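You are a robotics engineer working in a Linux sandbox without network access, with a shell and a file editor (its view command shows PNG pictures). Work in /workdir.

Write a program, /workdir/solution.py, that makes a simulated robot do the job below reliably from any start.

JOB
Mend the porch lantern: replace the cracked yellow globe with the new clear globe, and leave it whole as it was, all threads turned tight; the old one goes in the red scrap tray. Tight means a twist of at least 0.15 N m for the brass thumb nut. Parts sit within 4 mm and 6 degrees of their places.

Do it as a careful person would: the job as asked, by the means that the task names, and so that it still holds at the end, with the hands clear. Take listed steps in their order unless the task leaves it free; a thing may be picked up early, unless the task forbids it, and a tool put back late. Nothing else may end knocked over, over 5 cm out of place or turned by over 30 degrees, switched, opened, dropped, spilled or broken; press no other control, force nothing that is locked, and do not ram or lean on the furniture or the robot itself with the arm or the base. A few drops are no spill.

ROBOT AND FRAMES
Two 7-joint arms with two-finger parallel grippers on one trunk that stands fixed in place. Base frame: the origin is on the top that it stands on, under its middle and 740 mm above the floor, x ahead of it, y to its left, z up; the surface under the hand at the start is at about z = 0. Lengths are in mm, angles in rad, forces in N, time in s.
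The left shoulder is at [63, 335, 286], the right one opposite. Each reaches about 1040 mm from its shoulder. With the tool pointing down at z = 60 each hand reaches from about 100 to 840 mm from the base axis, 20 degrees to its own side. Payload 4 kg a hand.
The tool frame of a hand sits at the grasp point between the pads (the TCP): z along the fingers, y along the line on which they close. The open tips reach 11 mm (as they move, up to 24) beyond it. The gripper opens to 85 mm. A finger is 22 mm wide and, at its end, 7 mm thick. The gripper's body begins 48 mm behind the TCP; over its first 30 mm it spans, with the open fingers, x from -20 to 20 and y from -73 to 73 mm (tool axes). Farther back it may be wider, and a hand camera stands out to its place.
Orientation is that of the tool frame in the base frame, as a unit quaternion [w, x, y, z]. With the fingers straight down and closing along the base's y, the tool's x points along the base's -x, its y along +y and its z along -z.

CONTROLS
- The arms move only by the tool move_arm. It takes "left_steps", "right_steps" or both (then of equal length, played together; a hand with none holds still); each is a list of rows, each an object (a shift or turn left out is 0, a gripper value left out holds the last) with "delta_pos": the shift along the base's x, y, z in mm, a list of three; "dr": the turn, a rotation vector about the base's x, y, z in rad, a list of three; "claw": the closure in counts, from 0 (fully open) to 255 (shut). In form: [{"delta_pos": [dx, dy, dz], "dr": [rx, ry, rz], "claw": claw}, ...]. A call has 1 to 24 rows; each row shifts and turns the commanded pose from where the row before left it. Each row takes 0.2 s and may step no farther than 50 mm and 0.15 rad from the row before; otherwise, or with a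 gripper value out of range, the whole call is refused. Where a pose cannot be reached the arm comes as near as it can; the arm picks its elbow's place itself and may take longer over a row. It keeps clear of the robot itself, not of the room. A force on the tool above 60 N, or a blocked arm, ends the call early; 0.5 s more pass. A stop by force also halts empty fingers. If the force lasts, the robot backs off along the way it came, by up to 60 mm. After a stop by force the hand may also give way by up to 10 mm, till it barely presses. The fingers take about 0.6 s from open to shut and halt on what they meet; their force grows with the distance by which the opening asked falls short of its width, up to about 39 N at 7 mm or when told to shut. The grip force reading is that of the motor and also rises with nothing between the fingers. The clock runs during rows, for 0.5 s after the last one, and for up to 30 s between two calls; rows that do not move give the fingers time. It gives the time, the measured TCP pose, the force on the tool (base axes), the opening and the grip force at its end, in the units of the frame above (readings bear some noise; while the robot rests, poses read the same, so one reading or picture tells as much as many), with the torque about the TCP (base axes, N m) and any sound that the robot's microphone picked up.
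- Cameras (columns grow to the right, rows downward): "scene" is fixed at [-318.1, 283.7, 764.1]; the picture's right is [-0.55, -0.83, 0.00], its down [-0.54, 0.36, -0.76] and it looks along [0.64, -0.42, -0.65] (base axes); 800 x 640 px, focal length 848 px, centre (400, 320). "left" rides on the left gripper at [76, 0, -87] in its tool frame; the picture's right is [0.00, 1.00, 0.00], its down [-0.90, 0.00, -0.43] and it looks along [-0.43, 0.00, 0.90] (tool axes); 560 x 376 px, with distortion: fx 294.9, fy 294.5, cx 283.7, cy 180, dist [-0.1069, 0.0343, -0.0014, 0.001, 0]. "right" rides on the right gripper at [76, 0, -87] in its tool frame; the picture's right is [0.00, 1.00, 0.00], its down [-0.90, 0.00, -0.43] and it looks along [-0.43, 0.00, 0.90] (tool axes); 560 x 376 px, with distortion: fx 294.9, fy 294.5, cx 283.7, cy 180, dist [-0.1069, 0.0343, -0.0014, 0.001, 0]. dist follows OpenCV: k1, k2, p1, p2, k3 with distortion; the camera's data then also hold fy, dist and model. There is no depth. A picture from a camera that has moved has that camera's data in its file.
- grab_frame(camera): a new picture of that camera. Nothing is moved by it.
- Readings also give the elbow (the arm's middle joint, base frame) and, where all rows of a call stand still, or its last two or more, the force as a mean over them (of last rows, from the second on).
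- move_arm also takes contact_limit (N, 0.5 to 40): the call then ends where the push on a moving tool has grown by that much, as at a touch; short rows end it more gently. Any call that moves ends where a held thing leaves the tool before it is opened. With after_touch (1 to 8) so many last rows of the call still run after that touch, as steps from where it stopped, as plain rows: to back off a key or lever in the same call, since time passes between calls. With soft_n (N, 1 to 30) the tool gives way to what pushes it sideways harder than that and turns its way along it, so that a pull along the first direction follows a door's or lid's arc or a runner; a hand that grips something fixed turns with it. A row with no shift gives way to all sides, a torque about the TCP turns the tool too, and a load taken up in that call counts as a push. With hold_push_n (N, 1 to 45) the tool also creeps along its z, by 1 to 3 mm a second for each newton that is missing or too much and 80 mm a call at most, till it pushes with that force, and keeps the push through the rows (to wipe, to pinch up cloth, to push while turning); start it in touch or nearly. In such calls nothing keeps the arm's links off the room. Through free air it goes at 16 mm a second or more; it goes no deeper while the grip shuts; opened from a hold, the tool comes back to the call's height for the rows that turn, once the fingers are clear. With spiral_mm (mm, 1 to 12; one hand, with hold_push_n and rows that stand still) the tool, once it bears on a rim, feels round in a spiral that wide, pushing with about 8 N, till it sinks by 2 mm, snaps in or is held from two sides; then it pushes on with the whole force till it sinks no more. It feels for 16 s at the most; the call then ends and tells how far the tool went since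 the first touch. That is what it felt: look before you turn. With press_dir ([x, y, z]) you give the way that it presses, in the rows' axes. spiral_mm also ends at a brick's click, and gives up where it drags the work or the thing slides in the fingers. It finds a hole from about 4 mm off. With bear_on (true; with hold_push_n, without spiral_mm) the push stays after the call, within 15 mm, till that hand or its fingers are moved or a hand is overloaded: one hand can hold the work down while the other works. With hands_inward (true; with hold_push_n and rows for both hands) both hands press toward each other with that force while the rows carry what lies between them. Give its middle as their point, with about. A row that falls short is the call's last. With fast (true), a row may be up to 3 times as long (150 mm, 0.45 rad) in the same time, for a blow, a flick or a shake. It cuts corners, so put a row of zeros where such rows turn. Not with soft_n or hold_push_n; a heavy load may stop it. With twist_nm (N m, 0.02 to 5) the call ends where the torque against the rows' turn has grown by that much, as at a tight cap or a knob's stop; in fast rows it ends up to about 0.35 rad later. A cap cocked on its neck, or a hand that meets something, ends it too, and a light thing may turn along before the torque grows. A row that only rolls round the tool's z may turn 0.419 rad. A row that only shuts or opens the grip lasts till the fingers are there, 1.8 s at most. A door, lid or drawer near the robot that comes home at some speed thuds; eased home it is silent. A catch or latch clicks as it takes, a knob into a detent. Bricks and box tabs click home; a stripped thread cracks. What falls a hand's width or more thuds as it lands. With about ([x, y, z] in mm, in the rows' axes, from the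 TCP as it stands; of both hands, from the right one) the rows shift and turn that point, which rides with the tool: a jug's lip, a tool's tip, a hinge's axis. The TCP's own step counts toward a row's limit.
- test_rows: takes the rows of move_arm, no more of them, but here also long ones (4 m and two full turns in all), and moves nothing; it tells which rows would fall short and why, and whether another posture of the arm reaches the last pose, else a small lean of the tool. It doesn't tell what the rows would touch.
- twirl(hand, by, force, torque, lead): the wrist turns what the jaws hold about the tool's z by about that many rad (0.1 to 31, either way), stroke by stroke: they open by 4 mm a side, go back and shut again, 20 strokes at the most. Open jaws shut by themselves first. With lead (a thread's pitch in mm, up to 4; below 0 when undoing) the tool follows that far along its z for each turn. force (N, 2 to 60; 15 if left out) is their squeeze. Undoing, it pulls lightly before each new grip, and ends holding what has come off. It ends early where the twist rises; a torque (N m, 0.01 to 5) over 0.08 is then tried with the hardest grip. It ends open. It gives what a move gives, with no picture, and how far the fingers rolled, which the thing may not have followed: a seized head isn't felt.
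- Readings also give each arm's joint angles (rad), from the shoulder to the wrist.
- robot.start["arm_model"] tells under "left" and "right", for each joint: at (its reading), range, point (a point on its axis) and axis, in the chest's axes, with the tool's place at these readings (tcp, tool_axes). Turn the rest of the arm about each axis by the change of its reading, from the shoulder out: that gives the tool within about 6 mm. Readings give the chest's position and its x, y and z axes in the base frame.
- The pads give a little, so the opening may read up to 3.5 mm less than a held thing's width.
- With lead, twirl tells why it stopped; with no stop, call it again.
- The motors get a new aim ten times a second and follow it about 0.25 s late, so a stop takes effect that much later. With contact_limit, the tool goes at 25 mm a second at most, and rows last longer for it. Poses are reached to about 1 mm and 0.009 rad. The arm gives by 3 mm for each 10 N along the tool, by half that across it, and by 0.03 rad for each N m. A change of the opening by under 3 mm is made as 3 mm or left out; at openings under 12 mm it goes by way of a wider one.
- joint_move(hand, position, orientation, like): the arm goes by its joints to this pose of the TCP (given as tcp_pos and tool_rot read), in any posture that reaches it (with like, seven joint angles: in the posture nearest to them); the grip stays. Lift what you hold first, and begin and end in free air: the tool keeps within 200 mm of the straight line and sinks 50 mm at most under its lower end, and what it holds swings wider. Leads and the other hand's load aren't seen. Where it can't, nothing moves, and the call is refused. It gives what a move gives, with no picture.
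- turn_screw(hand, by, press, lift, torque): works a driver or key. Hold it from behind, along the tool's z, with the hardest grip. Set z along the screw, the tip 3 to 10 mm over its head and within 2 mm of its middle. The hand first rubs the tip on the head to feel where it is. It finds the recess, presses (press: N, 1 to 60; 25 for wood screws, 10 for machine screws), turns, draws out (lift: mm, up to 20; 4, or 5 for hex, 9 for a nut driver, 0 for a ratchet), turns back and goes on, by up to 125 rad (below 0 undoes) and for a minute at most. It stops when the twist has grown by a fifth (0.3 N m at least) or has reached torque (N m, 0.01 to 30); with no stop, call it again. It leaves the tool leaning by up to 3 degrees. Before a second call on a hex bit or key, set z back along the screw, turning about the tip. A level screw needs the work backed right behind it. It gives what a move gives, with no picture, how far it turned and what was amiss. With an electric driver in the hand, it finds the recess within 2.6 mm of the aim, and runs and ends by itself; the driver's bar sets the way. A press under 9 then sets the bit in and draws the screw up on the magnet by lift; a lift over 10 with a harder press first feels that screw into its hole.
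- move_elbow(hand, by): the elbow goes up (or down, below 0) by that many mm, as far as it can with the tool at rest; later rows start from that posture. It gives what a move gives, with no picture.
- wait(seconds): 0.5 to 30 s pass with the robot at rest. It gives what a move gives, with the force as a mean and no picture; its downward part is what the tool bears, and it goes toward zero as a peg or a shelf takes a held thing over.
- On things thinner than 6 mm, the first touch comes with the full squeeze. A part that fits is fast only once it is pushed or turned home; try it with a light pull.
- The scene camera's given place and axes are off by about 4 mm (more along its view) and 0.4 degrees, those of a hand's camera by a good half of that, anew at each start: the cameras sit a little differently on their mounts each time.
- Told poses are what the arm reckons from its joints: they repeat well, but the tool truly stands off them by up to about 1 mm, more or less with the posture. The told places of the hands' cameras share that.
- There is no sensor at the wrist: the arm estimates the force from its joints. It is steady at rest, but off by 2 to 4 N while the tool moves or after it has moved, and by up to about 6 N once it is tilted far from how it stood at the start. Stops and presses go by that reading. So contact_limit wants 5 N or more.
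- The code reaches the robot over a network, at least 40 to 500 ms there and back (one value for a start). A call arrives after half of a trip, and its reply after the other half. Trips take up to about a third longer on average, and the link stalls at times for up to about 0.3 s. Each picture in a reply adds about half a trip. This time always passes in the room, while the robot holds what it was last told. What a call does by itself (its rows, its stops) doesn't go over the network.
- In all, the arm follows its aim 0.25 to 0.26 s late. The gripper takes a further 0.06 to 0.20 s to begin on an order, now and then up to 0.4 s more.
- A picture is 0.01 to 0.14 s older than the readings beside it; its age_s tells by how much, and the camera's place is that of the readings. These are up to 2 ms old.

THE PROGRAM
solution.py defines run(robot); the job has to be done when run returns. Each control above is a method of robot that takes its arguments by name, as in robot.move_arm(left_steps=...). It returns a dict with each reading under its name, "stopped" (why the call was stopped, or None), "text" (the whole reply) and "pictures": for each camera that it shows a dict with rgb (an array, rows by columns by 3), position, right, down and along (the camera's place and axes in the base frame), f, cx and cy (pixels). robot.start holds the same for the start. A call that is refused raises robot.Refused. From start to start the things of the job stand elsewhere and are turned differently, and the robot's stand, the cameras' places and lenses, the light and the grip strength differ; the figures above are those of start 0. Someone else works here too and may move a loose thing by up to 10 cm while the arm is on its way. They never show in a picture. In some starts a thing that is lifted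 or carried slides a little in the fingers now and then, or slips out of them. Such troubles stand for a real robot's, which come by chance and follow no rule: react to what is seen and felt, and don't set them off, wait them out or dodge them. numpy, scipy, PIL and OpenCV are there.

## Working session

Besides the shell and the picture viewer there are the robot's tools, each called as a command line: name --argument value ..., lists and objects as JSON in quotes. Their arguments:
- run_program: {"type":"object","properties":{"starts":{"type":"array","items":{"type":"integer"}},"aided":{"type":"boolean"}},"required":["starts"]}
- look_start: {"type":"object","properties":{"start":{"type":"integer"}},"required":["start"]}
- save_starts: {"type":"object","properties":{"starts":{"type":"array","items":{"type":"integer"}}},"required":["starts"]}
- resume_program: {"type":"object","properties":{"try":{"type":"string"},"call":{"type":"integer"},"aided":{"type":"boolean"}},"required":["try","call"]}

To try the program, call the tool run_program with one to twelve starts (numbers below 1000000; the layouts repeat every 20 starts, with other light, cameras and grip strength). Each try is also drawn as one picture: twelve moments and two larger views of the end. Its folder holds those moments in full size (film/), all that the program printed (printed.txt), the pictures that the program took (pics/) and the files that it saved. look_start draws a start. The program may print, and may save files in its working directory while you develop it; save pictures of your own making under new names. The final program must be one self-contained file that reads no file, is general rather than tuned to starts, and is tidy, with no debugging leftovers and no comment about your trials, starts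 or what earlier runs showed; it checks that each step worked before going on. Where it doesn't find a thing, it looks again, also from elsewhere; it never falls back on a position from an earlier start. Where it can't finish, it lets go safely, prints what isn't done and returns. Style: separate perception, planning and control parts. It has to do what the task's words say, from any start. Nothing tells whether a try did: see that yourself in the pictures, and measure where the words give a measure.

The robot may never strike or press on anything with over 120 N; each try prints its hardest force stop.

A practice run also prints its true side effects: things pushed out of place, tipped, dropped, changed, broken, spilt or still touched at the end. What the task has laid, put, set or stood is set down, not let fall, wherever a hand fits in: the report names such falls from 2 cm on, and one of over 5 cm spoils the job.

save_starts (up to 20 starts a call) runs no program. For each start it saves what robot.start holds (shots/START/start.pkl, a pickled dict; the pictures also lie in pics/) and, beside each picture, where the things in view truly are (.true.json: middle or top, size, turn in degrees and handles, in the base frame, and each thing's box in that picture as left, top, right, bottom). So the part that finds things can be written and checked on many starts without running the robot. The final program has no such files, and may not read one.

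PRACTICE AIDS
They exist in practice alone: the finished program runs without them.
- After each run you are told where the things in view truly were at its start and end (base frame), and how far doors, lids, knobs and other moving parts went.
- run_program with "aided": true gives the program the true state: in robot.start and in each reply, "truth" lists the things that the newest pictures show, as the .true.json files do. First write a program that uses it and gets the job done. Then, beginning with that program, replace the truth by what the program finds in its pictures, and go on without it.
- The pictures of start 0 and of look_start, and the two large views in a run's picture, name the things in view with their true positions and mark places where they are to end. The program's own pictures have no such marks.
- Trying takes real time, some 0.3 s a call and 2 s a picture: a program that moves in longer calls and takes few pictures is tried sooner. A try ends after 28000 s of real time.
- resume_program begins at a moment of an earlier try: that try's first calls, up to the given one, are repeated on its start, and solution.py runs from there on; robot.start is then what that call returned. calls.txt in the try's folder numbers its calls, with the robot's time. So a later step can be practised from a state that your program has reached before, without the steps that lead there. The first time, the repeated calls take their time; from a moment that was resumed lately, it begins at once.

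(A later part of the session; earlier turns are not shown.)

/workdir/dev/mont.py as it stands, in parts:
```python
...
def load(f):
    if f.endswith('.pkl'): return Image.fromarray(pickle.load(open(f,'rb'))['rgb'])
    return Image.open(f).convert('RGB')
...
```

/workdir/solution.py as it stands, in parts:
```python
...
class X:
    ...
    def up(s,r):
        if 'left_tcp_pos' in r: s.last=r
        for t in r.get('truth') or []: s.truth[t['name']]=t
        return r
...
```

View /workdir/viz/a.png

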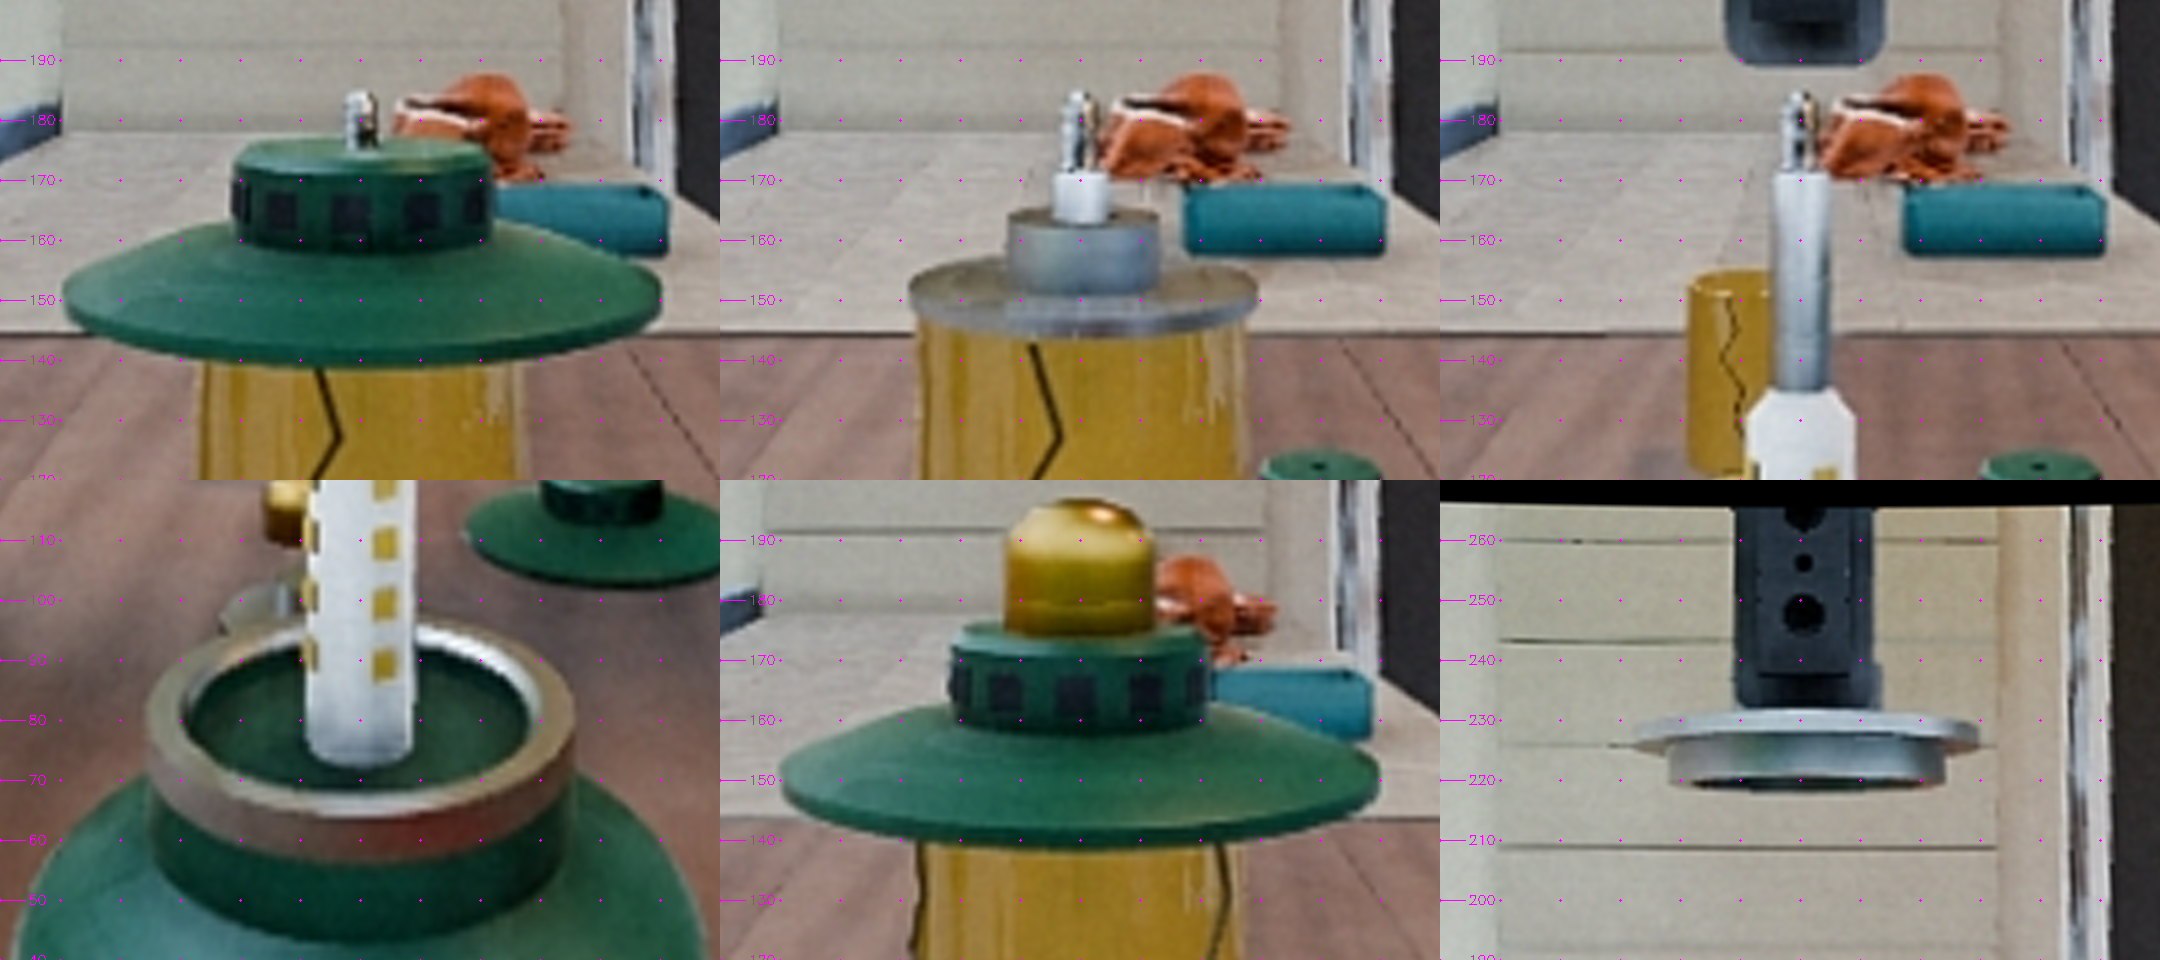

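```bash
mkdir -p /workdir/src; cd /workdir; cat > src/00_head.py <<'E'
"""Mend the porch lantern.

The lantern is a stack on a central rod: globe, reflector, hood and thumb nut. The program takes
the stack apart, sets the cracked globe in the scrap tray, builds the stack up again round the
clear globe and turns the nut tight. Lengths are in mm, angles in rad, all in the base frame.
"""
import math
from dataclasses import dataclass, field

import cv2
import numpy as np
from scipy.spatial.transform import Rotation

UP = np.array([0.0, 0.0, 1.0])


def turn(vector):
    """The rotation matrix of a rotation vector."""
    return Rotation.from_rotvec(vector).as_matrix()


def unit(vector):
    return vector / np.linalg.norm(vector, axis=-1, keepdims=True)


def wrap(angle):
    return (angle + math.pi) % math.tau - math.pi


E
cat > src/10_shapes.py <<'E'
# ======================================================================================
# The things
# ======================================================================================

@dataclass(eq=False)
class Shape:
    """A round part. All pairs are (radius, height over its foot)."""
    name: str
    colour: str
    profile: list      # the outer wall, from the foot up
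    contour: list      # circles whose hull is a clear outline in a picture
    creases: list      # circles that show as edges inside the outline
    paint: list        # circles on which the colour shows
    hollow: bool = False

    @property
    def radius(self):
        return max(r for r, _ in self.profile)

    @property
    def height(self):
        return self.profile[-1][1]


NUT_WALL = [(13, 0), (13, 15), (11.5, 18), (7, 21.3), (2, 22)]
GLOBE_WALL = [(28, 0), (28, 75)]
NUT = Shape("brass thumb nut", "yellow", NUT_WALL, NUT_WALL, [], [(13, 8), (11, 18), (6, 21.4)])
HOOD = Shape("hood", "green", [(50, 0), (50, 2), (22, 12), (22, 24), (21, 25)],
             [(50, 0), (50, 2)], [(21.3, 25), (3.5, 25)], [(44, 4.2), (32, 8.5), (17, 25)])
REFLECTOR = Shape("reflector", "pale",
                  [(23.5, 0), (23.5, 6), (29.5, 6.01), (29.5, 8.5), (13, 8.51), (13, 20)],
                  [(29.5, 6), (29.5, 8.5)], [(5.5, 20)], [(25, 8.6), (19, 8.6), (9.5, 20)])
OLD_GLOBE = Shape("cracked globe", "yellow", GLOBE_WALL, GLOBE_WALL, [(28, 75), (25, 75)],
                  [(28, 30), (28, 55), (26.5, 75)], hollow=True)
NEW_GLOBE = Shape("clear globe", "pale", GLOBE_WALL, GLOBE_WALL, [(28, 75), (25, 75)],
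                  [(26.5, 75)], hollow=True)
BASE = Shape("lantern base", "green",
             [(58, 0), (58, 40), (52, 51), (35, 60), (36, 72), (36, 80), (9, 80.01), (9, 130),
              (5, 133), (5, 169), (3, 169.01), (3, 182)],
             [(58, 2), (58, 40), (52, 51)], [(36, 80)], [(51, 51.6), (44, 55.4)])

# How high each part's foot stands in the whole lantern.
SEAT = {OLD_GLOBE: 72.0, NEW_GLOBE: 72.0, REFLECTOR: 141.0, HOOD: 148.0, NUT: 173.0}
ROD_TOP = BASE.height
THREAD_PITCH = 1.0
TRAY_SIZE = np.array([150.0, 120.0, 30.0])
TRAY_FLOOR = 4.0


@dataclass
class Body:
    """A shape at a place: the middle of its foot and the way that its axis points."""
    shape: Shape
    foot: np.ndarray
    axis: np.ndarray = field(default_factory=UP.copy)

    def circle(self, radius, height, count=72):
        """Points and tangents of a circle round the axis."""
        a = unit(np.cross(self.axis, np.eye(3)[np.argmin(np.abs(self.axis))]))
        b = np.cross(self.axis, a)
        angle = np.linspace(0, math.tau, count, endpoint=False)[:, None]
        spoke = np.cos(angle) * a + np.sin(angle) * b
        return self.foot + height * self.axis + radius * spoke, np.cross(self.axis, spoke)

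    def contains(self, points):
        offset = points - self.foot
        height = offset @ self.axis
        radial = np.linalg.norm(offset - height[..., None] * self.axis, axis=-1)
        radii, heights = np.transpose(self.shape.profile)
        wall = np.interp(height, heights, radii, left=0, right=0)
        inside = (radial < wall - 0.6) & (height > 0.3) & (height < self.shape.height - 0.3)
        return inside & (radial > wall - 3) if self.shape.hollow else inside


def stack(xy, parts):
    """The lantern's base at xy with these parts on it."""
    return [Body(BASE, np.array([*xy, 0.0]))] + [Body(p, np.array([*xy, SEAT[p]])) for p in parts]


E
cat > src/20_view.py <<'E'
# ======================================================================================
# Perception
# ======================================================================================

WOOD = np.array([150.0, 112.0, 100.0], np.float32)


class View:
    """A picture with its camera, balanced so that the table's wood has a standard colour."""

    def __init__(self, picture, offset=(0, 0, 0), blinds=()):
        self.axes = np.column_stack([picture["right"], picture["down"], picture["along"]])
        self.eye = np.asarray(picture["position"], float) + self.axes @ np.asarray(offset, float)
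        self.focal = np.array([picture["f"], picture.get("fy", picture["f"])])
        self.centre = np.array([picture["cx"], picture["cy"]])
        self.distortion = np.asarray(picture.get("dist", np.zeros(5)), float)
        self.blinds = list(blinds)
        self.size = np.array(picture["rgb"].shape[1::-1])
        self.rgb = self._balanced(cv2.GaussianBlur(picture["rgb"].astype(np.float32), (0, 0), 0.7))
        gx = cv2.Sobel(self.rgb, cv2.CV_32F, 1, 0, scale=1 / 8)
        gy = cv2.Sobel(self.rgb, cv2.CV_32F, 0, 1, scale=1 / 8)
        self.tensor = np.dstack([(gx * gx).mean(2), (gx * gy).mean(2), (gy * gy).mean(2)])

    @staticmethod
    def _balanced(rgb):
        r, g, b = (rgb[::4, ::4] + 1).reshape(-1, 3).T
        wood = (r > 1.15 * g) & (r < 1.75 * g) & (b > 0.7 * g) & (b < 1.08 * g) & (g > 25)
        if wood.mean() < 0.03:
            return rgb
        return rgb * (WOOD / np.median([r[wood], g[wood], b[wood]], axis=1)).astype(np.float32)

    def colour(self, name):
        """Where the picture has this colour, from 0 to 1."""
        r, g, b = np.moveaxis(self.rgb + 4, 2, 0)
        margins = {
            "green": lambda: np.minimum(g / r - 1.1, g / b - 0.9),
            "yellow": lambda: np.minimum(0.72 - b / g, g / r - 0.55),
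            "red": lambda: np.minimum(r / g - 1.85, b / g - 0.4),
            "pale": lambda: np.minimum.reduce([b / r - 0.85, 1.22 - g / r, g / WOOD[1] - 1.15]),
            "wood": lambda: np.minimum.reduce([r / g - 1.0, 1.8 - r / g, b / g - 0.66,
                                               1.12 - b / g, g / WOOD[1] - 0.4,
                                               1.5 - g / WOOD[1]]),
        }
        return np.clip(0.5 + margins[name]() / 0.1, 0, 1).astype(np.float32)

    def project(self, points):
        local = (points - self.eye) @ self.axes
        depth = np.maximum(local[..., 2], 1.0)
        x, y = local[..., 0] / depth, local[..., 1] / depth
        k1, k2, p1, p2, k3 = self.distortion
        r2 = np.minimum(x * x + y * y, 3.0)
        gain = 1 + r2 * (k1 + r2 * (k2 + r2 * k3))
        bent = np.stack([x * gain + 2 * p1 * x * y + p2 * (r2 + 2 * x * x),
                         y * gain + 2 * p2 * x * y + p1 * (r2 + 2 * y * y)], axis=-1)
        return (bent * self.focal + self.centre).astype(np.float32)

    def sample(self, image, points):
        """The image's values at a two-dimensional array of points in space."""
        return cv2.remap(image, self.project(points), None, cv2.INTER_LINEAR)

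    def sees(self, points, bodies=()):
        """Which points lie in the picture, hidden neither by the bodies nor by the own hand."""
        pixels = self.project(points)
        seen = ((pixels > 2) & (pixels < self.size - 3)).all(axis=-1)
        steps = np.concatenate([np.arange(1, 30, 1.0), np.arange(30, 260, 2.0)])
        rays = points[:, None] + steps[:, None] * unit(self.eye - points)[:, None]
        for body in [*bodies, *self.blinds]:
            seen &= ~body.contains(rays).any(axis=1)
        return seen


@dataclass
class Fingers:
    """The room that a hand's fingers take up, as far as they hide things from its camera."""
    tcp: np.ndarray
    axes: np.ndarray
    opening: float

    def contains(self, points):
        x, y, z = np.moveaxis((points - self.tcp) @ self.axes, -1, 0)
        side = np.abs(y) - self.opening / 2
        pads = (np.abs(x) < 13) & (side > -1.5) & (side < 16) & (z < tip_reach(self.opening) + 2)
        links = (np.abs(x) < 20) & (side > -3) & (np.abs(y) < 78) & (z < -8)
        return pads | links | ((np.abs(x) < 30) & (np.abs(y) < 78) & (z < -46))


def tip_reach(opening):
    """How far the fingertips reach beyond the TCP."""
    return float(np.interp(opening, [0, 26, 44, 56, 70, 85], [24, 23.5, 22, 20, 16.5, 11]))


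def outline(view, body):
    """Points and tangents along the body's edges as this view would show them."""
    rim = np.vstack([body.circle(r, z)[0] for r, z in body.shape.contour])
    corners = rim[cv2.convexHull(view.project(rim), returnPoints=False)[:, 0]]
    corners = np.vstack([corners, corners[:1]])
    run = np.linalg.norm(np.diff(view.project(corners), axis=0), axis=1)
    run = np.concatenate([[0], np.cumsum(run)])

    def along(marks):
        return np.column_stack([np.interp(marks, run, c, period=run[-1]) for c in corners.T])

    marks = np.linspace(0, run[-1], 80, endpoint=False)
    pieces = [(along(marks), unit(along(marks + 0.5) - along(marks - 0.5) + 1e-9))]
    pieces += [body.circle(r, z, int(16 + 1.6 * r)) for r, z in body.shape.creases]
    return np.vstack([p for p, _ in pieces]), np.vstack([t for _, t in pieces])


class Match:
    """Rates how well the edges of a group of bodies lie on the edges of a picture."""

    def __init__(self, view, points, tangents, pivot):
        step = view.project(points + tangents) - view.project(points - tangents)
        tx, ty = unit(step + 1e-9).T
        self.view, self.pivot, self.arms = view, pivot, points - pivot
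        self.across = np.column_stack([ty * ty, -2 * tx * ty, tx * tx]).astype(np.float32)

    @classmethod
    def of(cls, view, bodies, others=(), pivot=None):
        edges = [outline(view, body) for body in bodies]
        points, tangents = np.vstack([p for p, _ in edges]), np.vstack([t for _, t in edges])
        seen = view.sees(points, [*bodies, *others])
        return cls(view, points[seen], tangents[seen], bodies[0].foot if pivot is None else pivot)

    def rate(self, moves):
        """A rating from 0 to 1 for each move: a shift and a rotation vector about the pivot."""
        if len(self.arms) < 12:
            return np.zeros(len(moves))
        points = self.arms @ turn(moves[:, 3:]).transpose(0, 2, 1) + moves[:, None, :3] + self.pivot
        energy = (self.view.sample(self.view.tensor, points) * self.across).sum(axis=-1)
        strength = np.sqrt(np.maximum(energy, 0))
        return (strength / (strength + 6)).mean(axis=1)


def best_move(rate, spans, rounds=7):
    """The best rated mix of the given moves, each weighted between -1 and 1, and its rating."""
    spans = np.asarray(spans, float)
    random = np.random.default_rng(0)
    count = 150 * len(spans)
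    weights = random.uniform(-1, 1, (4 * count, len(spans)))
    weights[0] = 0
    for _ in range(rounds):
        ratings = rate(weights @ spans)
        elite = weights[np.argsort(-ratings)[:24]]
        steps = elite[random.integers(24, size=count)] - elite[random.integers(24, size=count)]
        parents = elite[np.minimum(random.geometric(0.25, count) - 1, 23)]
        weights = np.vstack([elite, parents + steps * random.uniform(0.1, 1, (count, 1))])
    return elite[0] @ spans, float(ratings.max())


def shifts(*vectors):
    return [np.concatenate([v, np.zeros(3)]) for v in vectors]


def tilts(*vectors):
    return [np.concatenate([np.zeros(3), v]) for v in vectors]


def moved(body, move, pivot):
    spin = turn(move[3:])
    return Body(body.shape, pivot + move[:3] + spin @ (body.foot - pivot), spin @ body.axis)


def colour_share(view, body, others=()):
    """The share of the body's visible surface that has the right colour."""
    points = np.vstack([body.circle(r, z, 32)[0] for r, z in body.shape.paint])
    points = points[view.sees(points, [body, *others])]
    if len(points) < 6:
        return 0.0
    return float(view.sample(view.colour(body.shape.colour), points[None]).mean())


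def fit(view, bodies, spans, others=(), pivot=None):
    """Move the bodies as one, within the spans, onto the picture's edges."""
    spans = np.asarray(spans, float)
    for scale in (1.0, 0.2):
        match = Match.of(view, bodies, others, pivot)
        move, rating = best_move(match.rate, spans * scale)
        bodies = [moved(body, move, match.pivot) for body in bodies]
    return bodies, rating


E
cat > dev/lib.py <<'E'
import glob,pickle
src=''.join(open(f).read() for f in sorted(glob.glob('/workdir/src/*.py')))
exec(compile(src,'sol','exec'))
def loadv(f,offset=(0,0,0)):
    p=pickle.load(open(f,'rb'))
    bl=[Fingers(p['tcp'],p['R'],p['opening'])] if 'tcp' in p else []
    v=View(p,offset,bl); v.p=p; v.T={t['name']:t for t in (p.get('truth') or [])}
    return v
def draw(v,bodies,others=(),half=None,out=360,label=''):
    m=Match.of(v,bodies,others); uv=v.project(m.arms+m.pivot)
    if len(uv)==0: uv=v.project(bodies[0].foot[None])
    c=(uv.min(0)+uv.max(0))/2; half=half or max(20,(uv.max(0)-uv.min(0)).max()*0.62); s=out/2/half
    A=np.array([[s,0,out/2-s*c[0]],[0,s,out/2-s*c[1]]],float)
    im=cv2.warpAffine(np.ascontiguousarray(v.p['rgb']),A,(out,out),flags=cv2.INTER_CUBIC)
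    for q in (uv-c)*s+out/2: cv2.circle(im,(int(q[0]*8),int(q[1]*8)),8,(255,0,255),-1,cv2.LINE_AA,3)
    cv2.putText(im,label,(4,14),0,0.45,(255,255,0),1,cv2.LINE_AA)
    return im
def sheet(ims,cols,f='/workdir/viz/a.png'):
    while len(ims)%cols: ims.append(np.zeros_like(ims[0]))
    cv2.imwrite(f,np.vstack([np.hstack(ims[i:i+cols]) for i in range(0,len(ims),cols)])[...,::-1])
E
cat > dev/t1.py <<'E'
exec(open('/workdir/dev/lib.py').read())
import time
ims=[]
E3=np.eye(3)
for st in (0,8):
    R=f'runs/004_start{st}/'
    c={0:(291.5,-41.3),8:(375.7,-39.3)}[st]
    def go(n,bodies,sp):
        v=loadv(R+n+'.pkl'); t=time.time()
        if callable(bodies): bodies=bodies(v)
        b,r=fit(v,bodies,sp); t=time.time()-t
        print(st,n.ljust(12),(b[0].foot-bodies[0].foot).round(2),'rate %.2f'%r,'col',[round(colour_share(v,k,b),2) for k in b],'%.2fs'%t)
        if st==0: ims.append(draw(v,b,label=n,out=400))
    sp=shifts(6*E3[0],6*E3[1],4*E3[2])
    for z in (280,230):
        go(f'hood{z}',stack(c,[OLD_GLOBE,REFLECTOR,HOOD]),sp)
        go(f'cap{z}',stack(c,[OLD_GLOBE,REFLECTOR]),sp)
        go(f'old{z}',stack(c,[OLD_GLOBE]),sp)
    go('base280',stack(c,[]),sp); go('base200',stack(c,[]),sp)
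    for n,s,k in [('nut',NUT,'brass thumb nut'),('hood',HOOD,'lantern hood'),('cap',REFLECTOR,'lantern reflector'),('old',OLD_GLOBE,'cracked yellow globe')]:
        for suf in ('_held2','_put50','_put120'):
            go(n+suf,lambda v:[Body(s,np.array([*v.T[k]['centre'][:2],v.T[k]['foot_top_z'][0]]))],sp)
sheet(ims,5)
E
python3 dev/t1.py
```

```text
0 hood280      [-1.07  2.79 -2.48] rate 0.69 col [1.0, 0.0, 0.0, 0.94] 0.41s
0 cap280       [-0.99  2.51 -2.38] rate 0.78 col [0.98, 0.15, 1.0] 0.40s
0 old280       [-0.82  3.63 -3.51] rate 0.81 col [1.0, 0.06] 0.59s
0 hood230      [-0.61  3.01 -3.36] rate 0.67 col [1.0, 0.0, 0.0, 0.93] 0.36s
0 cap230       [-0.89  2.78 -2.03] rate 0.79 col [0.98, 0.23, 1.0] 0.36s
0 old230       [-0.52  3.5  -3.79] rate 0.81 col [0.98, 0.13] 0.48s
0 base280      [-1.5   3.24 -2.77] rate 0.79 col [0.99] 0.32s
0 base200      [-1.14  3.38 -3.71] rate 0.80 col [0.96] 0.27s
0 nut_held2    [ 1.14  3.18 -5.9 ] rate 0.65 col [0.78] 0.08s
0 nut_put50    [ 2.    2.94 -9.34] rate 0.61 col [0.79] 0.11s
0 nut_put120   [-5.62  0.08  2.25] rate 0.61 col [0.68] 0.11s
0 hood_held2   [ 0.54  3.59 -3.48] rate 0.66 col [0.79] 0.19s
0 hood_put50   [-0.04  3.06 -3.99] rate 0.71 col [0.93] 0.23s
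0 hood_put120  [-0.52  2.82 -4.25] rate 0.70 col [0.94] 0.23s
0 cap_held2    [ 0.51  2.75 -4.46] rate 0.88 col [0.96] 0.10s
0 cap_put50    [ 0.33  3.44 -3.11] rate 0.91 col [1.0] 0.16s
0 cap_put120   [-0.36  3.28 -2.65] rate 0.90 col [1.0] 0.16s
0 old_held2    [-0.27  3.18 -3.87] rate 0.76 col [0.39] 0.21s
0 old_put50    [ 0.2   3.07 -3.82] rate 0.77 col [0.28] 0.31s
0 old_put120   [-0.16  2.83 -4.13] rate 0.76 col [0.23] 0.29s
8 hood280      [ 0.1  -0.66  1.69] rate 0.70 col [0.99, 0.0, 0.0, 0.93] 0.33s
8 cap280       [-0.27 -1.16  2.03] rate 0.80 col [0.97, 0.4, 1.0] 0.35s
8 old280       [ 0.03 -0.92  1.5 ] rate 0.82 col [1.0, 0.16] 0.44s
8 hood230      [ 0.41 -0.72  1.36] rate 0.69 col [0.95, 0.0, 0.0, 0.94] 0.34s
8 cap230       [-0.3  -1.21  1.98] rate 0.81 col [0.97, 0.44, 1.0] 0.35s
8 old230       [ 0.15 -0.83  1.48] rate 0.81 col [1.0, 0.2] 0.44s
8 base280      [-0.57 -1.82  2.58] rate 0.80 col [0.99] 0.23s
8 base200      [-0.17 -1.44  1.78] rate 0.80 col [0.96] 0.23s
8 nut_held2    [ 2.24 -0.94 -1.28] rate 0.65 col [0.7] 0.08s
8 nut_put50    [ 2.12 -1.17 -4.27] rate 0.62 col [0.66] 0.12s
8 nut_put120   [  3.33  -1.77 -11.83] rate 0.67 col [0.69] 0.11s
8 hood_held2   [ 0.13 -0.71  2.86] rate 0.63 col [0.82] 0.19s
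8 hood_put50   [ 0.39 -1.87  1.29] rate 0.70 col [0.95] 0.23s
8 hood_put120  [-0.24 -1.68  1.64] rate 0.69 col [0.95] 0.23s
8 cap_held2    [ 1.48 -1.2   0.87] rate 0.88 col [0.97] 0.13s
8 cap_put50    [-0.11 -0.88  2.21] rate 0.91 col [1.0] 0.21s
8 cap_put120   [-0.75 -1.    2.69] rate 0.90 col [1.0] 0.19s
8 old_held2    [ 0.23 -1.32  2.07] rate 0.74 col [0.4] 0.22s
8 old_put50    [-0.02 -0.99  1.7 ] rate 0.76 col [0.27] 0.43s
8 old_put120   [-0.35 -1.17  1.35] rate 0.75 col [0.24] 0.34s
```

View /workdir/viz/a.png

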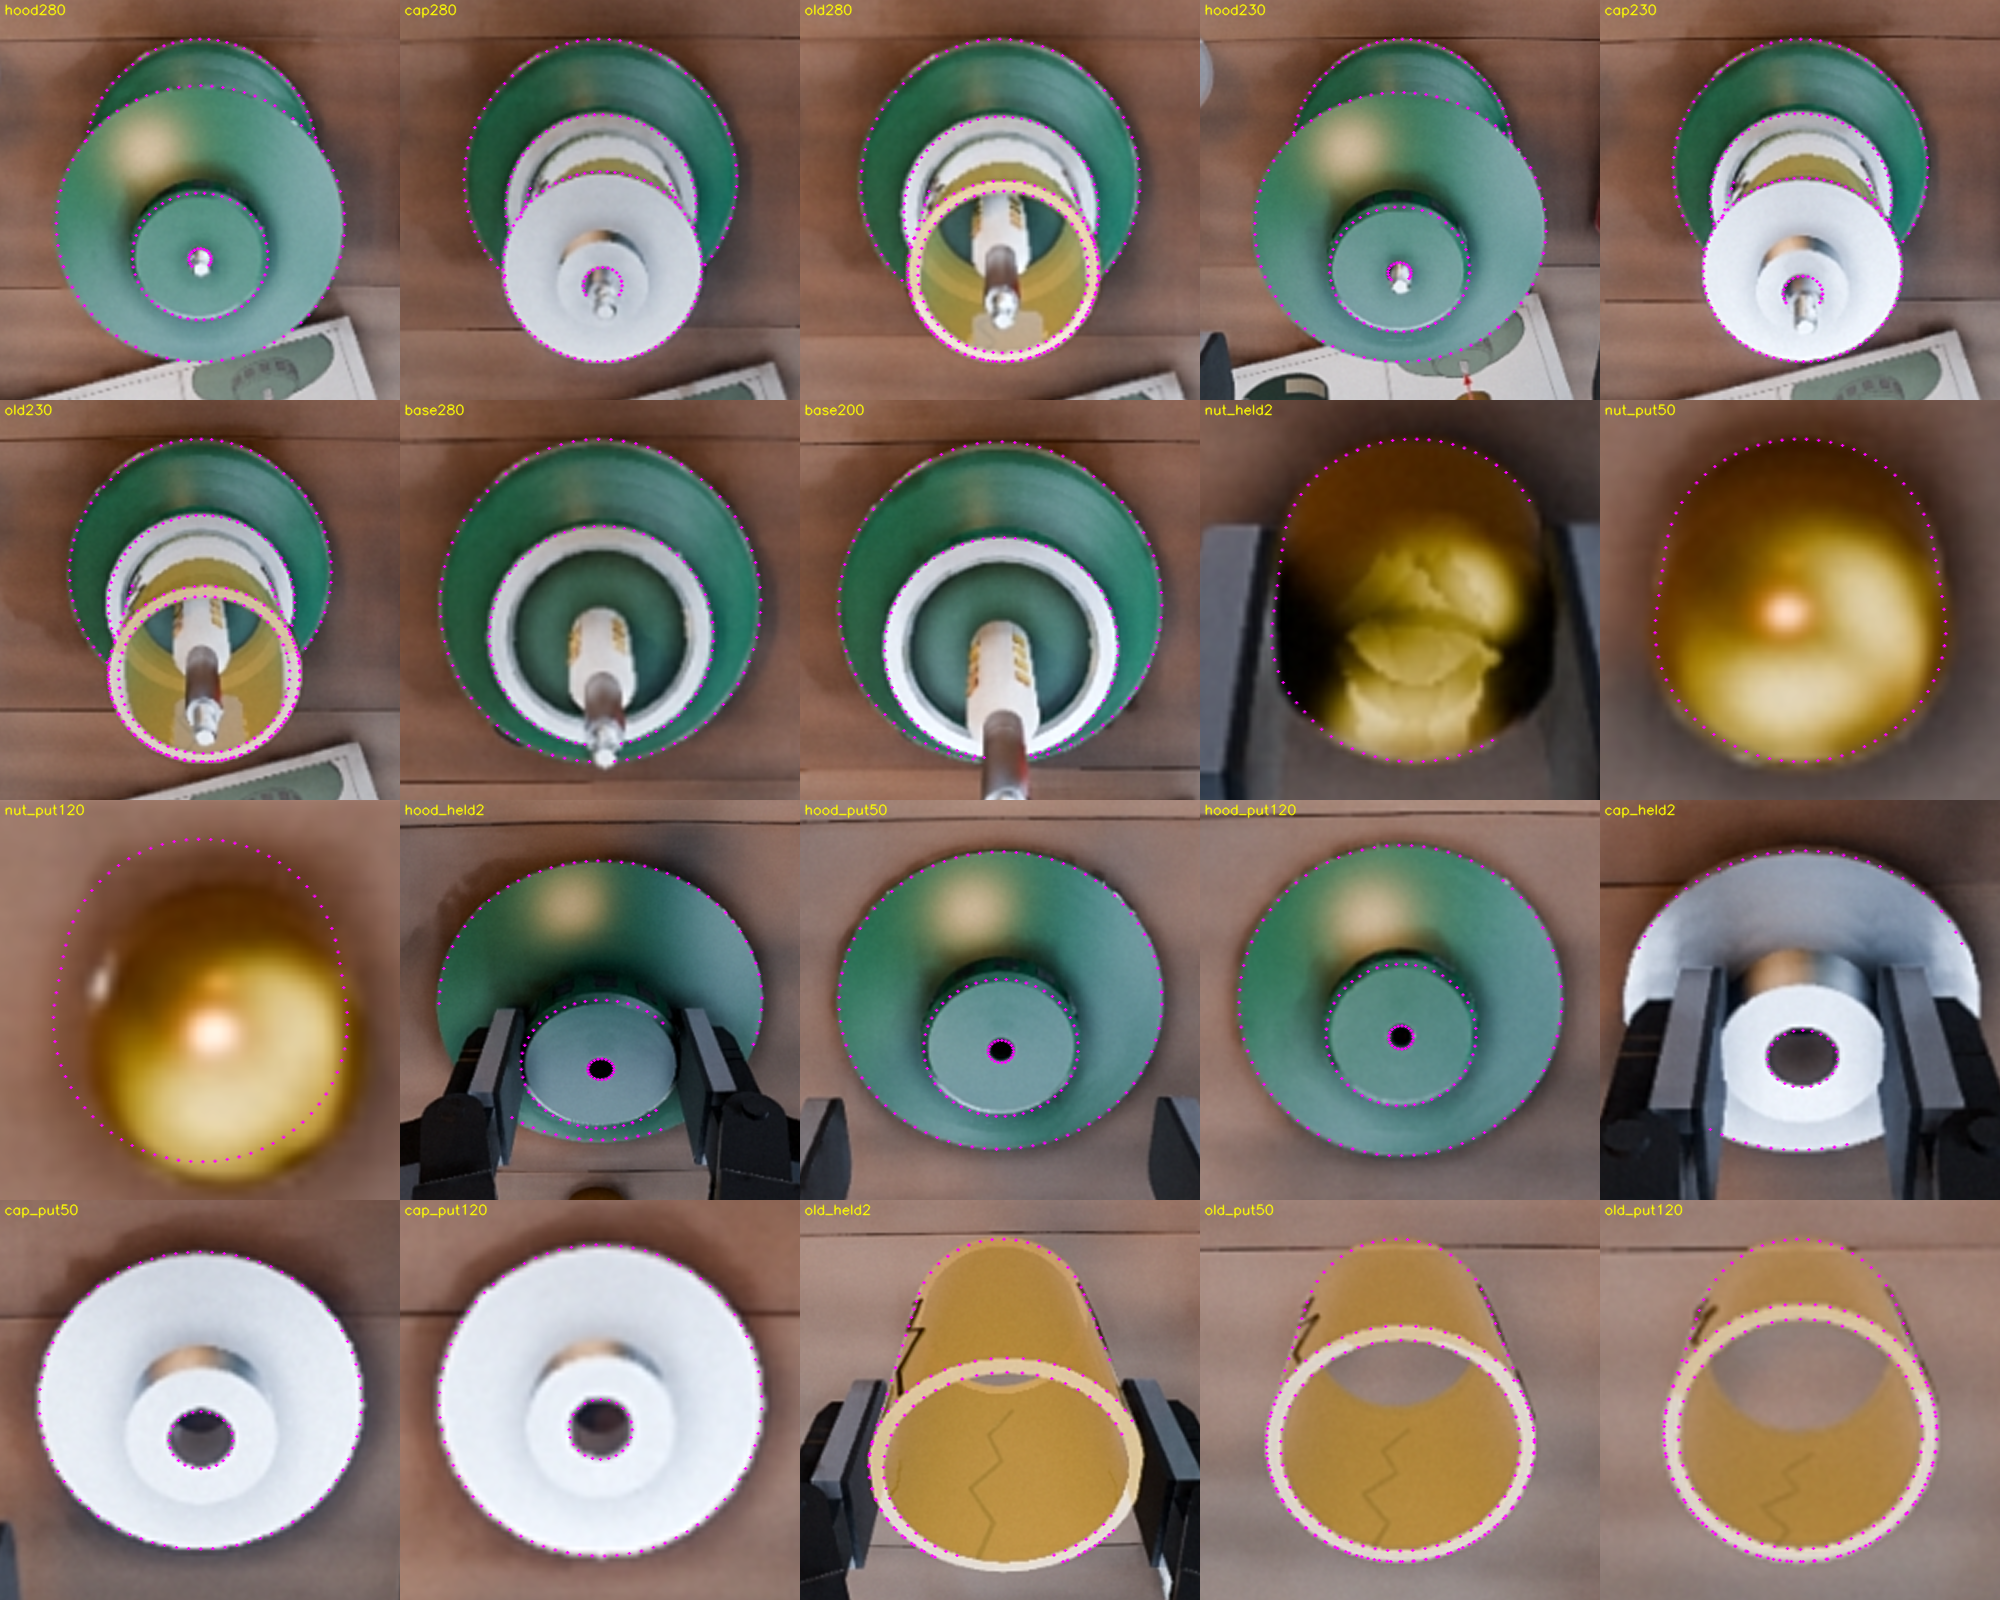

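```bash
cd /workdir; python3 - <<'E'
s=open('src/20_view.py').read()
s=s.replace('''        gx = cv2.Sobel(self.rgb, cv2.CV_32F, 1, 0, scale=1 / 8)
        gy = cv2.Sobel(self.rgb, cv2.CV_32F, 0, 1, scale=1 / 8)
        self.tensor = np.dstack([(gx * gx).mean(2), (gx * gy).mean(2), (gy * gy).mean(2)])
''','')
s=s.replace('''    def colour(self, name):''','''    def edges(self, shiny):
        """The gradient's structure tensor; for shiny brass that of the hue, free of highlights."""
        image = self.rgb
        if shiny:
            r, g, b = np.moveaxis(image + 3, 2, 0)
            image = 250 * np.clip(2 * b / (r + g), 0.4, 0.75)[..., None]
        gx, gy = (np.atleast_3d(cv2.Sobel(image, cv2.CV_32F, *order, scale=1 / 8))
                  for order in ((1, 0), (0, 1)))
        return np.dstack([(gx * gx).mean(2), (gx * gy).mean(2), (gy * gy).mean(2)])

    def colour(self, name):''')
s=s.replace("def __init__(self, view, points, tangents, pivot):","def __init__(self, view, points, tangents, pivot, shiny=False):")
s=s.replace("        self.across =","        self.tensor = view.edges(shiny)\n        self.across =")
s=s.replace("self.view.sample(self.view.tensor, points)","self.view.sample(self.tensor, points)")
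s=s.replace("        return cls(view, points[seen], tangents[seen], bodies[0].foot if pivot is None else pivot)","        pivot = bodies[0].foot if pivot is None else pivot\n        return cls(view, points[seen], tangents[seen], pivot, bodies[0].shape is NUT)")
open('src/20_view.py','w').write(s)
s=open('src/10_shapes.py').read()
s=s.replace("[(28, 30), (28, 55), (26.5, 75)], hollow=True)","[(28, 30), (28, 55), (24.9, 30), (24.9, 55)], hollow=True)")
s=s.replace("[(21.3, 25), (3.5, 25)]","[(20.3, 25), (3.5, 25)]").replace("(22, 24), (21, 25)]","(22, 23), (20.3, 25)]")
open('src/10_shapes.py','w').write(s)
E
python3 dev/t1.py | grep -E "nut|hood|old_"
cat > src/50_arm.py <<'E'
# ======================================================================================
# Control
# ======================================================================================

class Trouble(Exception):
    """A step did not work."""


def pointing_down(heading):
    """The tool's axes with the fingers down and the camera standing out toward the heading."""
    c, s = math.cos(heading), math.sin(heading)
    return np.array([[c, s, 0.0], [s, -c, 0.0], [0.0, 0.0, -1.0]])


class Link:
    """The robot with its newest readings."""

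    def __init__(self, robot):
        self.robot = robot
        self.readings = robot.start

    def call(self, control, **arguments):
        try:
            reply = getattr(self.robot, control)(**arguments)
        except self.robot.Refused as refusal:
            raise Trouble(f"{control} was refused: {refusal}") from refusal
        if "left_tcp_pos" in reply:
            self.readings = reply
        return reply


class Arm:
    """One arm with its gripper and camera."""

    def __init__(self, link, hand, model):
        self.link, self.hand = link, hand
        points = np.array(model["point"])
        self.shoulder = np.array([*points[0, :2], link.readings["chest position"][2]])
        self.upper_arm = np.linalg.norm(points[3] - points[1])
        self.forearm = np.linalg.norm(points[5] - points[3])
        self.wrist = np.linalg.norm(model["tcp"] - points[5])
        self.sense = math.copysign(1, model["axis"][0][2])
        self.camera_offset = np.zeros(3)
        self.aim, self.aim_axes = self.tcp, self.axes

    def reading(self, name):
        return np.array(self.link.readings[f"{self.hand}_{name}"], float)

    @property
    def tcp(self):
        return self.reading("tcp_pos")

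    @property
    def axes(self):
        return Rotation.from_quat(np.roll(self.reading("tool_rot"), -1)).as_matrix()

    @property
    def opening(self):
        return float(self.reading("opening"))

    @property
    def heading(self):
        return math.atan2(self.aim_axes[1, 0], self.aim_axes[0, 0])

    def bearing(self, point):
        return math.atan2(point[1] - self.shoulder[1], point[0] - self.shoulder[0])

    def posture(self, tcp, heading):
        """The joint angles with the elbow straight up and the fingers down, or None."""
        out = math.dist(tcp[:2], self.shoulder[:2])
        rise = tcp[2] + self.wrist - self.shoulder[2]
        a, b = self.upper_arm, self.forearm
        cosine = (out * out + rise * rise - a * a - b * b) / (2 * a * b)
        if not math.cos(2.48) < cosine < math.cos(0.3) or out < 200:
            return None
        elbow = math.acos(cosine)
        lean = math.atan2(out, rise) - math.atan2(b * math.sin(elbow), a + b * cosine)
        bearing = self.bearing(tcp)
        roll = wrap(heading - bearing)
        if abs(roll) > 2.9 or math.pi - lean - elbow > 2.0:
            return None
        return [self.sense * bearing, lean, 0, elbow, 0, math.pi - lean - elbow, self.sense * roll]

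    def look(self):
        picture = self.link.call("grab_frame", camera=self.hand)["pictures"][self.hand]
        return View(picture, self.camera_offset, [Fingers(self.tcp, self.axes, self.opening)])

    def play(self, rows, **options):
        """Play rows and keep track of the commanded pose. Tells whether they were stopped."""
        for first in range(0, len(rows), 24):
            part = rows[first:first + 24]
            reply = self.link.call("move_arm", **{f"{self.hand}_steps": part}, **options)
            for row in part:
                self.aim = self.aim + row.get("delta_pos", 0)
                self.aim_axes = turn(row.get("dr", [0, 0, 0])) @ self.aim_axes
            if reply["stopped"] or "hold_push_n" in options:
                self.aim[2] = self.tcp[2]
            if np.linalg.norm(self.aim - self.tcp) > 4.5:
                self.aim = self.tcp
            lag = Rotation.from_matrix(self.axes @ self.aim_axes.T).as_rotvec()
            if np.linalg.norm(lag) > 0.03:
                self.aim_axes = turn(lag[2] * UP if math.hypot(*lag[:2]) < 0.03 else lag) @ self.aim_axes
            if reply["stopped"]:
                return True
        return False

    def rows_to(self, tcp, axes=None, stride=45.0):
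        shift = np.asarray(tcp, float) - self.aim
        spin = np.zeros(3) if axes is None else Rotation.from_matrix(axes @ self.aim_axes.T).as_rotvec()
        count = max(1, math.ceil(np.linalg.norm(shift) / stride), math.ceil(np.linalg.norm(spin) / 0.14))
        return [{"delta_pos": (shift / count).tolist(), "dr": (spin / count).tolist()}] * count

    def rows_round(self, angle, rise=0.0):
        """Rows that roll the tool, counterclockwise as seen from behind it."""
        count = math.ceil(abs(angle) / 0.41)
        row = {"dr": (-self.aim_axes[:, 2] * angle / count).tolist(), "delta_pos": [0, 0, rise / count]}
        return [row] * count

    @staticmethod
    def claw(opening):
        return {"claw": int(np.clip(round((85.2 - opening) / 0.334), 0, 255))}

    def move(self, tcp, axes=None, stride=45.0, opening=None):
        """Go straight there through free air."""
        rows = self.rows_to(tcp, axes, stride)
        if opening is not None:
            rows = [{**row, **self.claw(opening)} for row in rows]
        if self.play(rows) or np.linalg.norm(self.tcp - tcp) > 6:
            raise Trouble(f"the {self.hand} hand did not get to {np.round(tcp)}")

    def settle(self, tcp, tolerance=0.35):
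        """Go there and take out what friction in the joints leaves."""
        self.move(tcp)
        for _ in range(3):
            miss = tcp - self.tcp
            if np.linalg.norm(miss[:2]) < tolerance and abs(miss[2]) < 1:
                break
            self.play([{"delta_pos": (0.8 * miss).tolist()}])
            self.aim = np.array(tcp, float)

    def jump(self, tcp, heading):
        """Go there by the joints, into the posture with the elbow up."""
        like = self.posture(tcp, heading)
        if like is None:
            raise Trouble(f"the {self.hand} hand cannot reach {np.round(tcp)}")
        axes = pointing_down(heading)
        reply = self.link.call("joint_move", hand=self.hand, position=[float(v) for v in tcp], like=like,
                               orientation=np.roll(Rotation.from_matrix(axes).as_quat(), 1).tolist())
        self.aim, self.aim_axes = np.array(tcp, float), axes
        if reply["stopped"] or np.linalg.norm(self.tcp - tcp) > 6:
            self.aim, self.aim_axes = self.tcp, self.axes
            raise Trouble(f"the {self.hand} hand did not get to {np.round(tcp)}")

    def lower(self, height, limit=6.0):
        """Go down till the height is reached or the tool touches. Tells whether it touched."""
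        return self.play(self.rows_to([*self.aim[:2], height], stride=5), contact_limit=limit)

    def set_opening(self, opening):
        self.play([self.claw(opening)])


E
cat > dev/log.py <<'E'
import pickle as _pk, time as _tm
_t0=_tm.time(); TR={}; _n=[0,0]; _f=open('log.txt','w')
def LOG(*a): print(*a,file=_f,flush=True)
def tr(*keys): return ' '.join('%s%s/%d/%d'%(n.split()[-1][:4] if 'globe' not in n else n[:4],[int(v) for v in t['centre']],t['yaw'],t['tilt']) for n,t in TR.items() if 'centre' in t and any(k in n for k in keys))
_call=Link.call
def _logged(self,control,**a):
    _n[1]+=1
    try: r=_call(self,control,**a)
    except Trouble as e: LOG('  #%d'%_n[1],e); raise
    for t in r.get('truth') or []: TR[t['name']]=t
    if control=='grab_frame':
        c=a['camera']; p=dict(r['pictures'][c]); p['truth']=r.get('truth'); s=self.readings
        if c!='scene': p.update(tcp=np.array(s[c+'_tcp_pos']),R=Rotation.from_quat(np.roll(s[c+'_tool_rot'],-1)).as_matrix(),opening=s[c+'_opening'])
        _pk.dump(p,open('p%03d.pkl'%_n[1],'wb')); LOG('  #%d pic %s'%(_n[1],c),tr('base','nut','hood','globe','refl','tray'))
    elif control!='test_rows':
        h=a.get('hand') or ('left' if 'left_steps' in a else 'right')
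        R=Rotation.from_quat(np.roll(r[h+'_tool_rot'],-1)).as_matrix()
        ex=[l[:150] for l in r['text'].split('\n') if l and not l.startswith(('time_s','left_','right_','chest')) and 'joints allow' not in l]
        ex=[l.replace('the force on the tool changed by as much as was asked','TOUCH').split('; the commanded')[0] for l in ex]
        LOG('  #%d %.1fs(%d) %s%s'%(_n[1],r['time_s'],_tm.time()-_t0,h[0],control[0]),r[h+'_tcp_pos'],'h%.2f'%math.atan2(R[1,0],R[0,0]),(R[:2,2]*1000).round().astype(int),'F',r[h+'_force'],'Tz',r[h+'_torque'][2],'op',r[h+'_opening'],round(r[h+'_finger_force']),'q3,7 %.1f %.1f'%(r[h+'_joint angles'][2],r[h+'_joint angles'][6]),{k:v for k,v in a.items() if k not in('left_steps','right_steps','hand','position','orientation','like')} or '',ex or '')
    return r
Link.call=_logged
E
cat > dev/e5.py <<'E'
def run(robot):
    link=Link(robot); M=robot.start['arm_model']
    L,A=Arm(link,'left',M['left']),Arm(link,'right',M['right'])
    for t in robot.start['truth']: TR[t['name']]=t
    c=np.array(TR['brass thumb nut']['centre'][:2],float); c0=c.copy()
    mode={293:'push',374:'joint',260:'soft',332:'preload',268:'parts',328:'parts2'}[int(c[0])]; LOG(mode)
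    L.jump([280,460,480],L.bearing([280,460]))
    az=A.bearing(c); E3=np.eye(3); full=[OLD_GLOBE,REFLECTOR,HOOD]
    est=[]
    for h in (az+0.8,az+0.8-math.pi):
        A.jump([*c,250],h); v=A.look(); b,r=fit(v,stack(c,full),shifts(8*E3[0],8*E3[1],6*E3[2])); est.append((b[0].foot,v.axes)); LOG('cal',b[0].foot,r)
    Am=np.vstack([np.hstack([E3[:,:2],-ax]) for _,ax in est]); sol=np.linalg.lstsq(Am,np.concatenate([f for f,_ in est]),rcond=None)[0]
    c=sol[:2]; A.camera_offset=sol[2:]; LOG('calibrated',sol,c0)
    def where(parts,c):
        v=A.look(); b,r=fit(v,stack(c,parts),shifts(6*E3[0],6*E3[1])); LOG('seen',b[0].foot.round(1),round(r,2)); return b[0].foot[:2]
    A.move([*c,215],opening=42); A.settle(np.array([*c,198.]))
    op=A.claw(36); sh=A.claw(0)
    total=0
    while total<43:
        if mode=='joint':
            if total==0: A.jump([*c,198],az-2.85)
            z=198+total/6.283
            A.play([sh]); A.move([*c,z-2.5]); A.jump([*c,z-2.5+0.5],az+2.85); total+=5.7; A.look()
            if total>=43: break
            A.move([*c,z+0.9]); A.play([op]); A.jump([*c,z+0.9],az-2.85)
            continue
        S=5.4
        if mode=='preload':
            A.play([sh,{'delta_pos':[0,0,-3]}]+A.rows_round(S,0.86)+[{'delta_pos':[0,0,3]}])
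        else:
            A.play([sh]); A.play(A.rows_round(S),**({'hold_push_n':7,'soft_n':3} if mode=='soft' else {'hold_push_n':10}))
        total+=S; A.look()
        if total>=43: break
        A.play([op]+A.rows_round(-S,198+total/6.283-A.aim[2]))
    A.move([*A.aim[:2],225],stride=10); A.look()
    def held(shape,foot,sp):
        v=A.look(); b=Body(shape,A.tcp+A.axes@foot,-A.axes[:,2]); X,Y,Z=A.axes.T
        bb,r=fit(v,[b],shifts(4*X,2*Y)); f=A.axes.T@(bb[0].foot-A.tcp); LOG('held',shape.name,f.round(2),round(r,2)); return f
    def probe(shape,foot,c,top,seat,offs):
        for o in offs:
            o=np.array(o,float); t=np.array([*(c+o),top+3])-A.axes@foot
            A.move(t+[0,0,5]); A.settle(t); hit=A.lower(seat+foot[2]-3)
            LOG('PROBE',shape.name,o,'foot',(A.tcp+A.axes@foot).round(1),hit); A.look()
            A.move(t+[0,0,5],stride=15)
    def tolevel(h=None): A.jump([*A.aim[:2],max(A.aim[2],250)],az if h is None else h)
    def park(xy,foot,o):
        A.jump([*xy,250],A.bearing(xy)); A.move([*xy,foot[2]+10]); A.lower(foot[2]-6); A.set_opening(o); A.move([*xy,250])
    if mode.startswith('parts'):
        tolevel(); park([400,-330],np.array([0,0,26.]),50)
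        offs=[(0,0),(1.5,0),(0,1.5),(-2.5,0),(0,-3.5)] if mode=='parts' else [(0,0),(-1,-1),(2,0),(0,3),(4,0)]
        for shape,parts,dz,w,top,xy in [(HOOD,full,35,44,182-22,[300,-420]),(REFLECTOR,full[:2],33,26,182-6,[420,-430]),(OLD_GLOBE,full[:1],73,56,82,None)]:
            A.jump([*c,260],az); c=where(parts,c); A.move([*c,SEAT[shape]+dz+20],opening=w+20); A.settle(np.array([*c,SEAT[shape]+dz])); A.set_opening(0 if w<50 else 52)
            foot=A.axes.T@(np.array([*c,SEAT[shape]])-A.tcp)
            A.move([*c,top+dz+25],stride=12); foot=held(shape,foot,None)
            if shape is HOOD: top=182
            probe(shape,foot,c,top if shape is not HOOD else 166,SEAT[shape],offs)
            if xy:
                A.move([*A.aim[:2],260]); 
                L.link.call('grab_frame',camera='scene')
                park(xy,foot,w+20)
        return
    tolevel(az+2.3); foot=held(NUT,np.array([0,0,25.]),None); c=where(full,c)
    probe(NUT,foot,c,182,173,{'push':[(3,0),(0,-2),(0,0)],'joint':[(-4,0),(0,1.5),(0,0)],'soft':[(0,2.5),(0,0)],'preload':[(-1.5,0),(0,0)]}[mode])
    A.settle(np.array([*c,184])-A.axes@foot); A.lower(190)
    tw={'push':0.3,'joint':0.2,'soft':0.4,'preload':0.25}[mode]
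    for k in range(10):
        if k: A.play([sh])
        h0=A.heading
        st=A.play(A.rows_round(-5.4),hold_push_n=12,twist_nm=tw); A.look()
        if st: LOG('STOPPED after',wrap(A.heading-h0)); link.call('wait',seconds=1)
        A.play([op]); 
        if st: link.call('wait',seconds=1); A.look(); break
        A.play(A.rows_round(5.4,max(198,205-(k+1)*0.86)-A.aim[2]))
    A.jump([*A.aim[:2],198],az+2)
    for tw in (0.3,0.45,0.7,1.0,1.5):
        A.play([sh]); st=A.play([{'dr':[0,0,-0.05]}]*12,hold_push_n=25,twist_nm=tw); A.look(); link.call('wait',seconds=0.5); A.play([op]); A.look(); A.move([*A.aim[:2],198])
    link.call('twirl',hand='right',by=1,torque=0.3,lead=1.0); A.look()
E
cat src/*.py dev/log.py dev/e5.py > solution.py; python3 -c "import solution"; rm -f log.txt
```

```text
0 hood280      [-0.92  2.61 -1.19] rate 0.69 col [1.0, 0.0, 0.0, 0.94] 0.60s
0 hood230      [-0.6   2.61 -2.37] rate 0.70 col [1.0, 0.0, 0.0, 0.93] 0.49s
0 nut_held2    [-0.44  3.59 -4.5 ] rate 0.71 col [0.79] 0.13s
0 nut_put50    [-2.09  2.84 -0.99] rate 0.76 col [0.8] 0.15s
0 nut_put120   [-4.85  2.35  8.21] rate 0.74 col [0.78] 0.17s
0 hood_held2   [ 0.26  3.41 -2.7 ] rate 0.74 col [0.78] 0.31s
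0 hood_put50   [-0.58  3.09 -3.02] rate 0.76 col [0.93] 0.32s
0 hood_put120  [-0.74  2.87 -2.94] rate 0.72 col [0.94] 0.32s
0 old_held2    [-0.27  3.18 -3.87] rate 0.76 col [0.82] 0.36s
0 old_put50    [ 0.2   3.07 -3.82] rate 0.77 col [0.78] 0.51s
0 old_put120   [-0.16  2.83 -4.13] rate 0.76 col [0.68] 0.51s
8 hood280      [-0.12 -0.85  2.56] rate 0.73 col [0.99, 0.0, 0.0, 0.93] 0.51s
8 hood230      [ 0.06 -0.66  2.18] rate 0.73 col [0.95, 0.0, 0.0, 0.94] 0.53s
8 nut_held2    [ 1.88 -1.58 -1.82] rate 0.75 col [0.74] 0.12s
8 nut_put50    [-0.32 -1.08 -0.08] rate 0.76 col [0.65] 0.18s
8 nut_put120   [-2.7  -1.02  7.19] rate 0.78 col [0.7] 0.16s
8 hood_held2   [ 0.03 -0.99  3.62] rate 0.72 col [0.82] 0.32s
8 hood_put50   [-0.13 -1.83  2.34] rate 0.75 col [0.96] 0.38s
8 hood_put120  [-0.11 -2.08  2.54] rate 0.71 col [0.95] 0.35s
8 old_held2    [ 0.23 -1.32  2.07] rate 0.74 col [0.82] 0.36s
8 old_put50    [-0.02 -0.99  1.7 ] rate 0.76 col [0.77] 0.51s
8 old_put120   [-0.35 -1.17  1.35] rate 0.75 col [0.7] 0.51s
```

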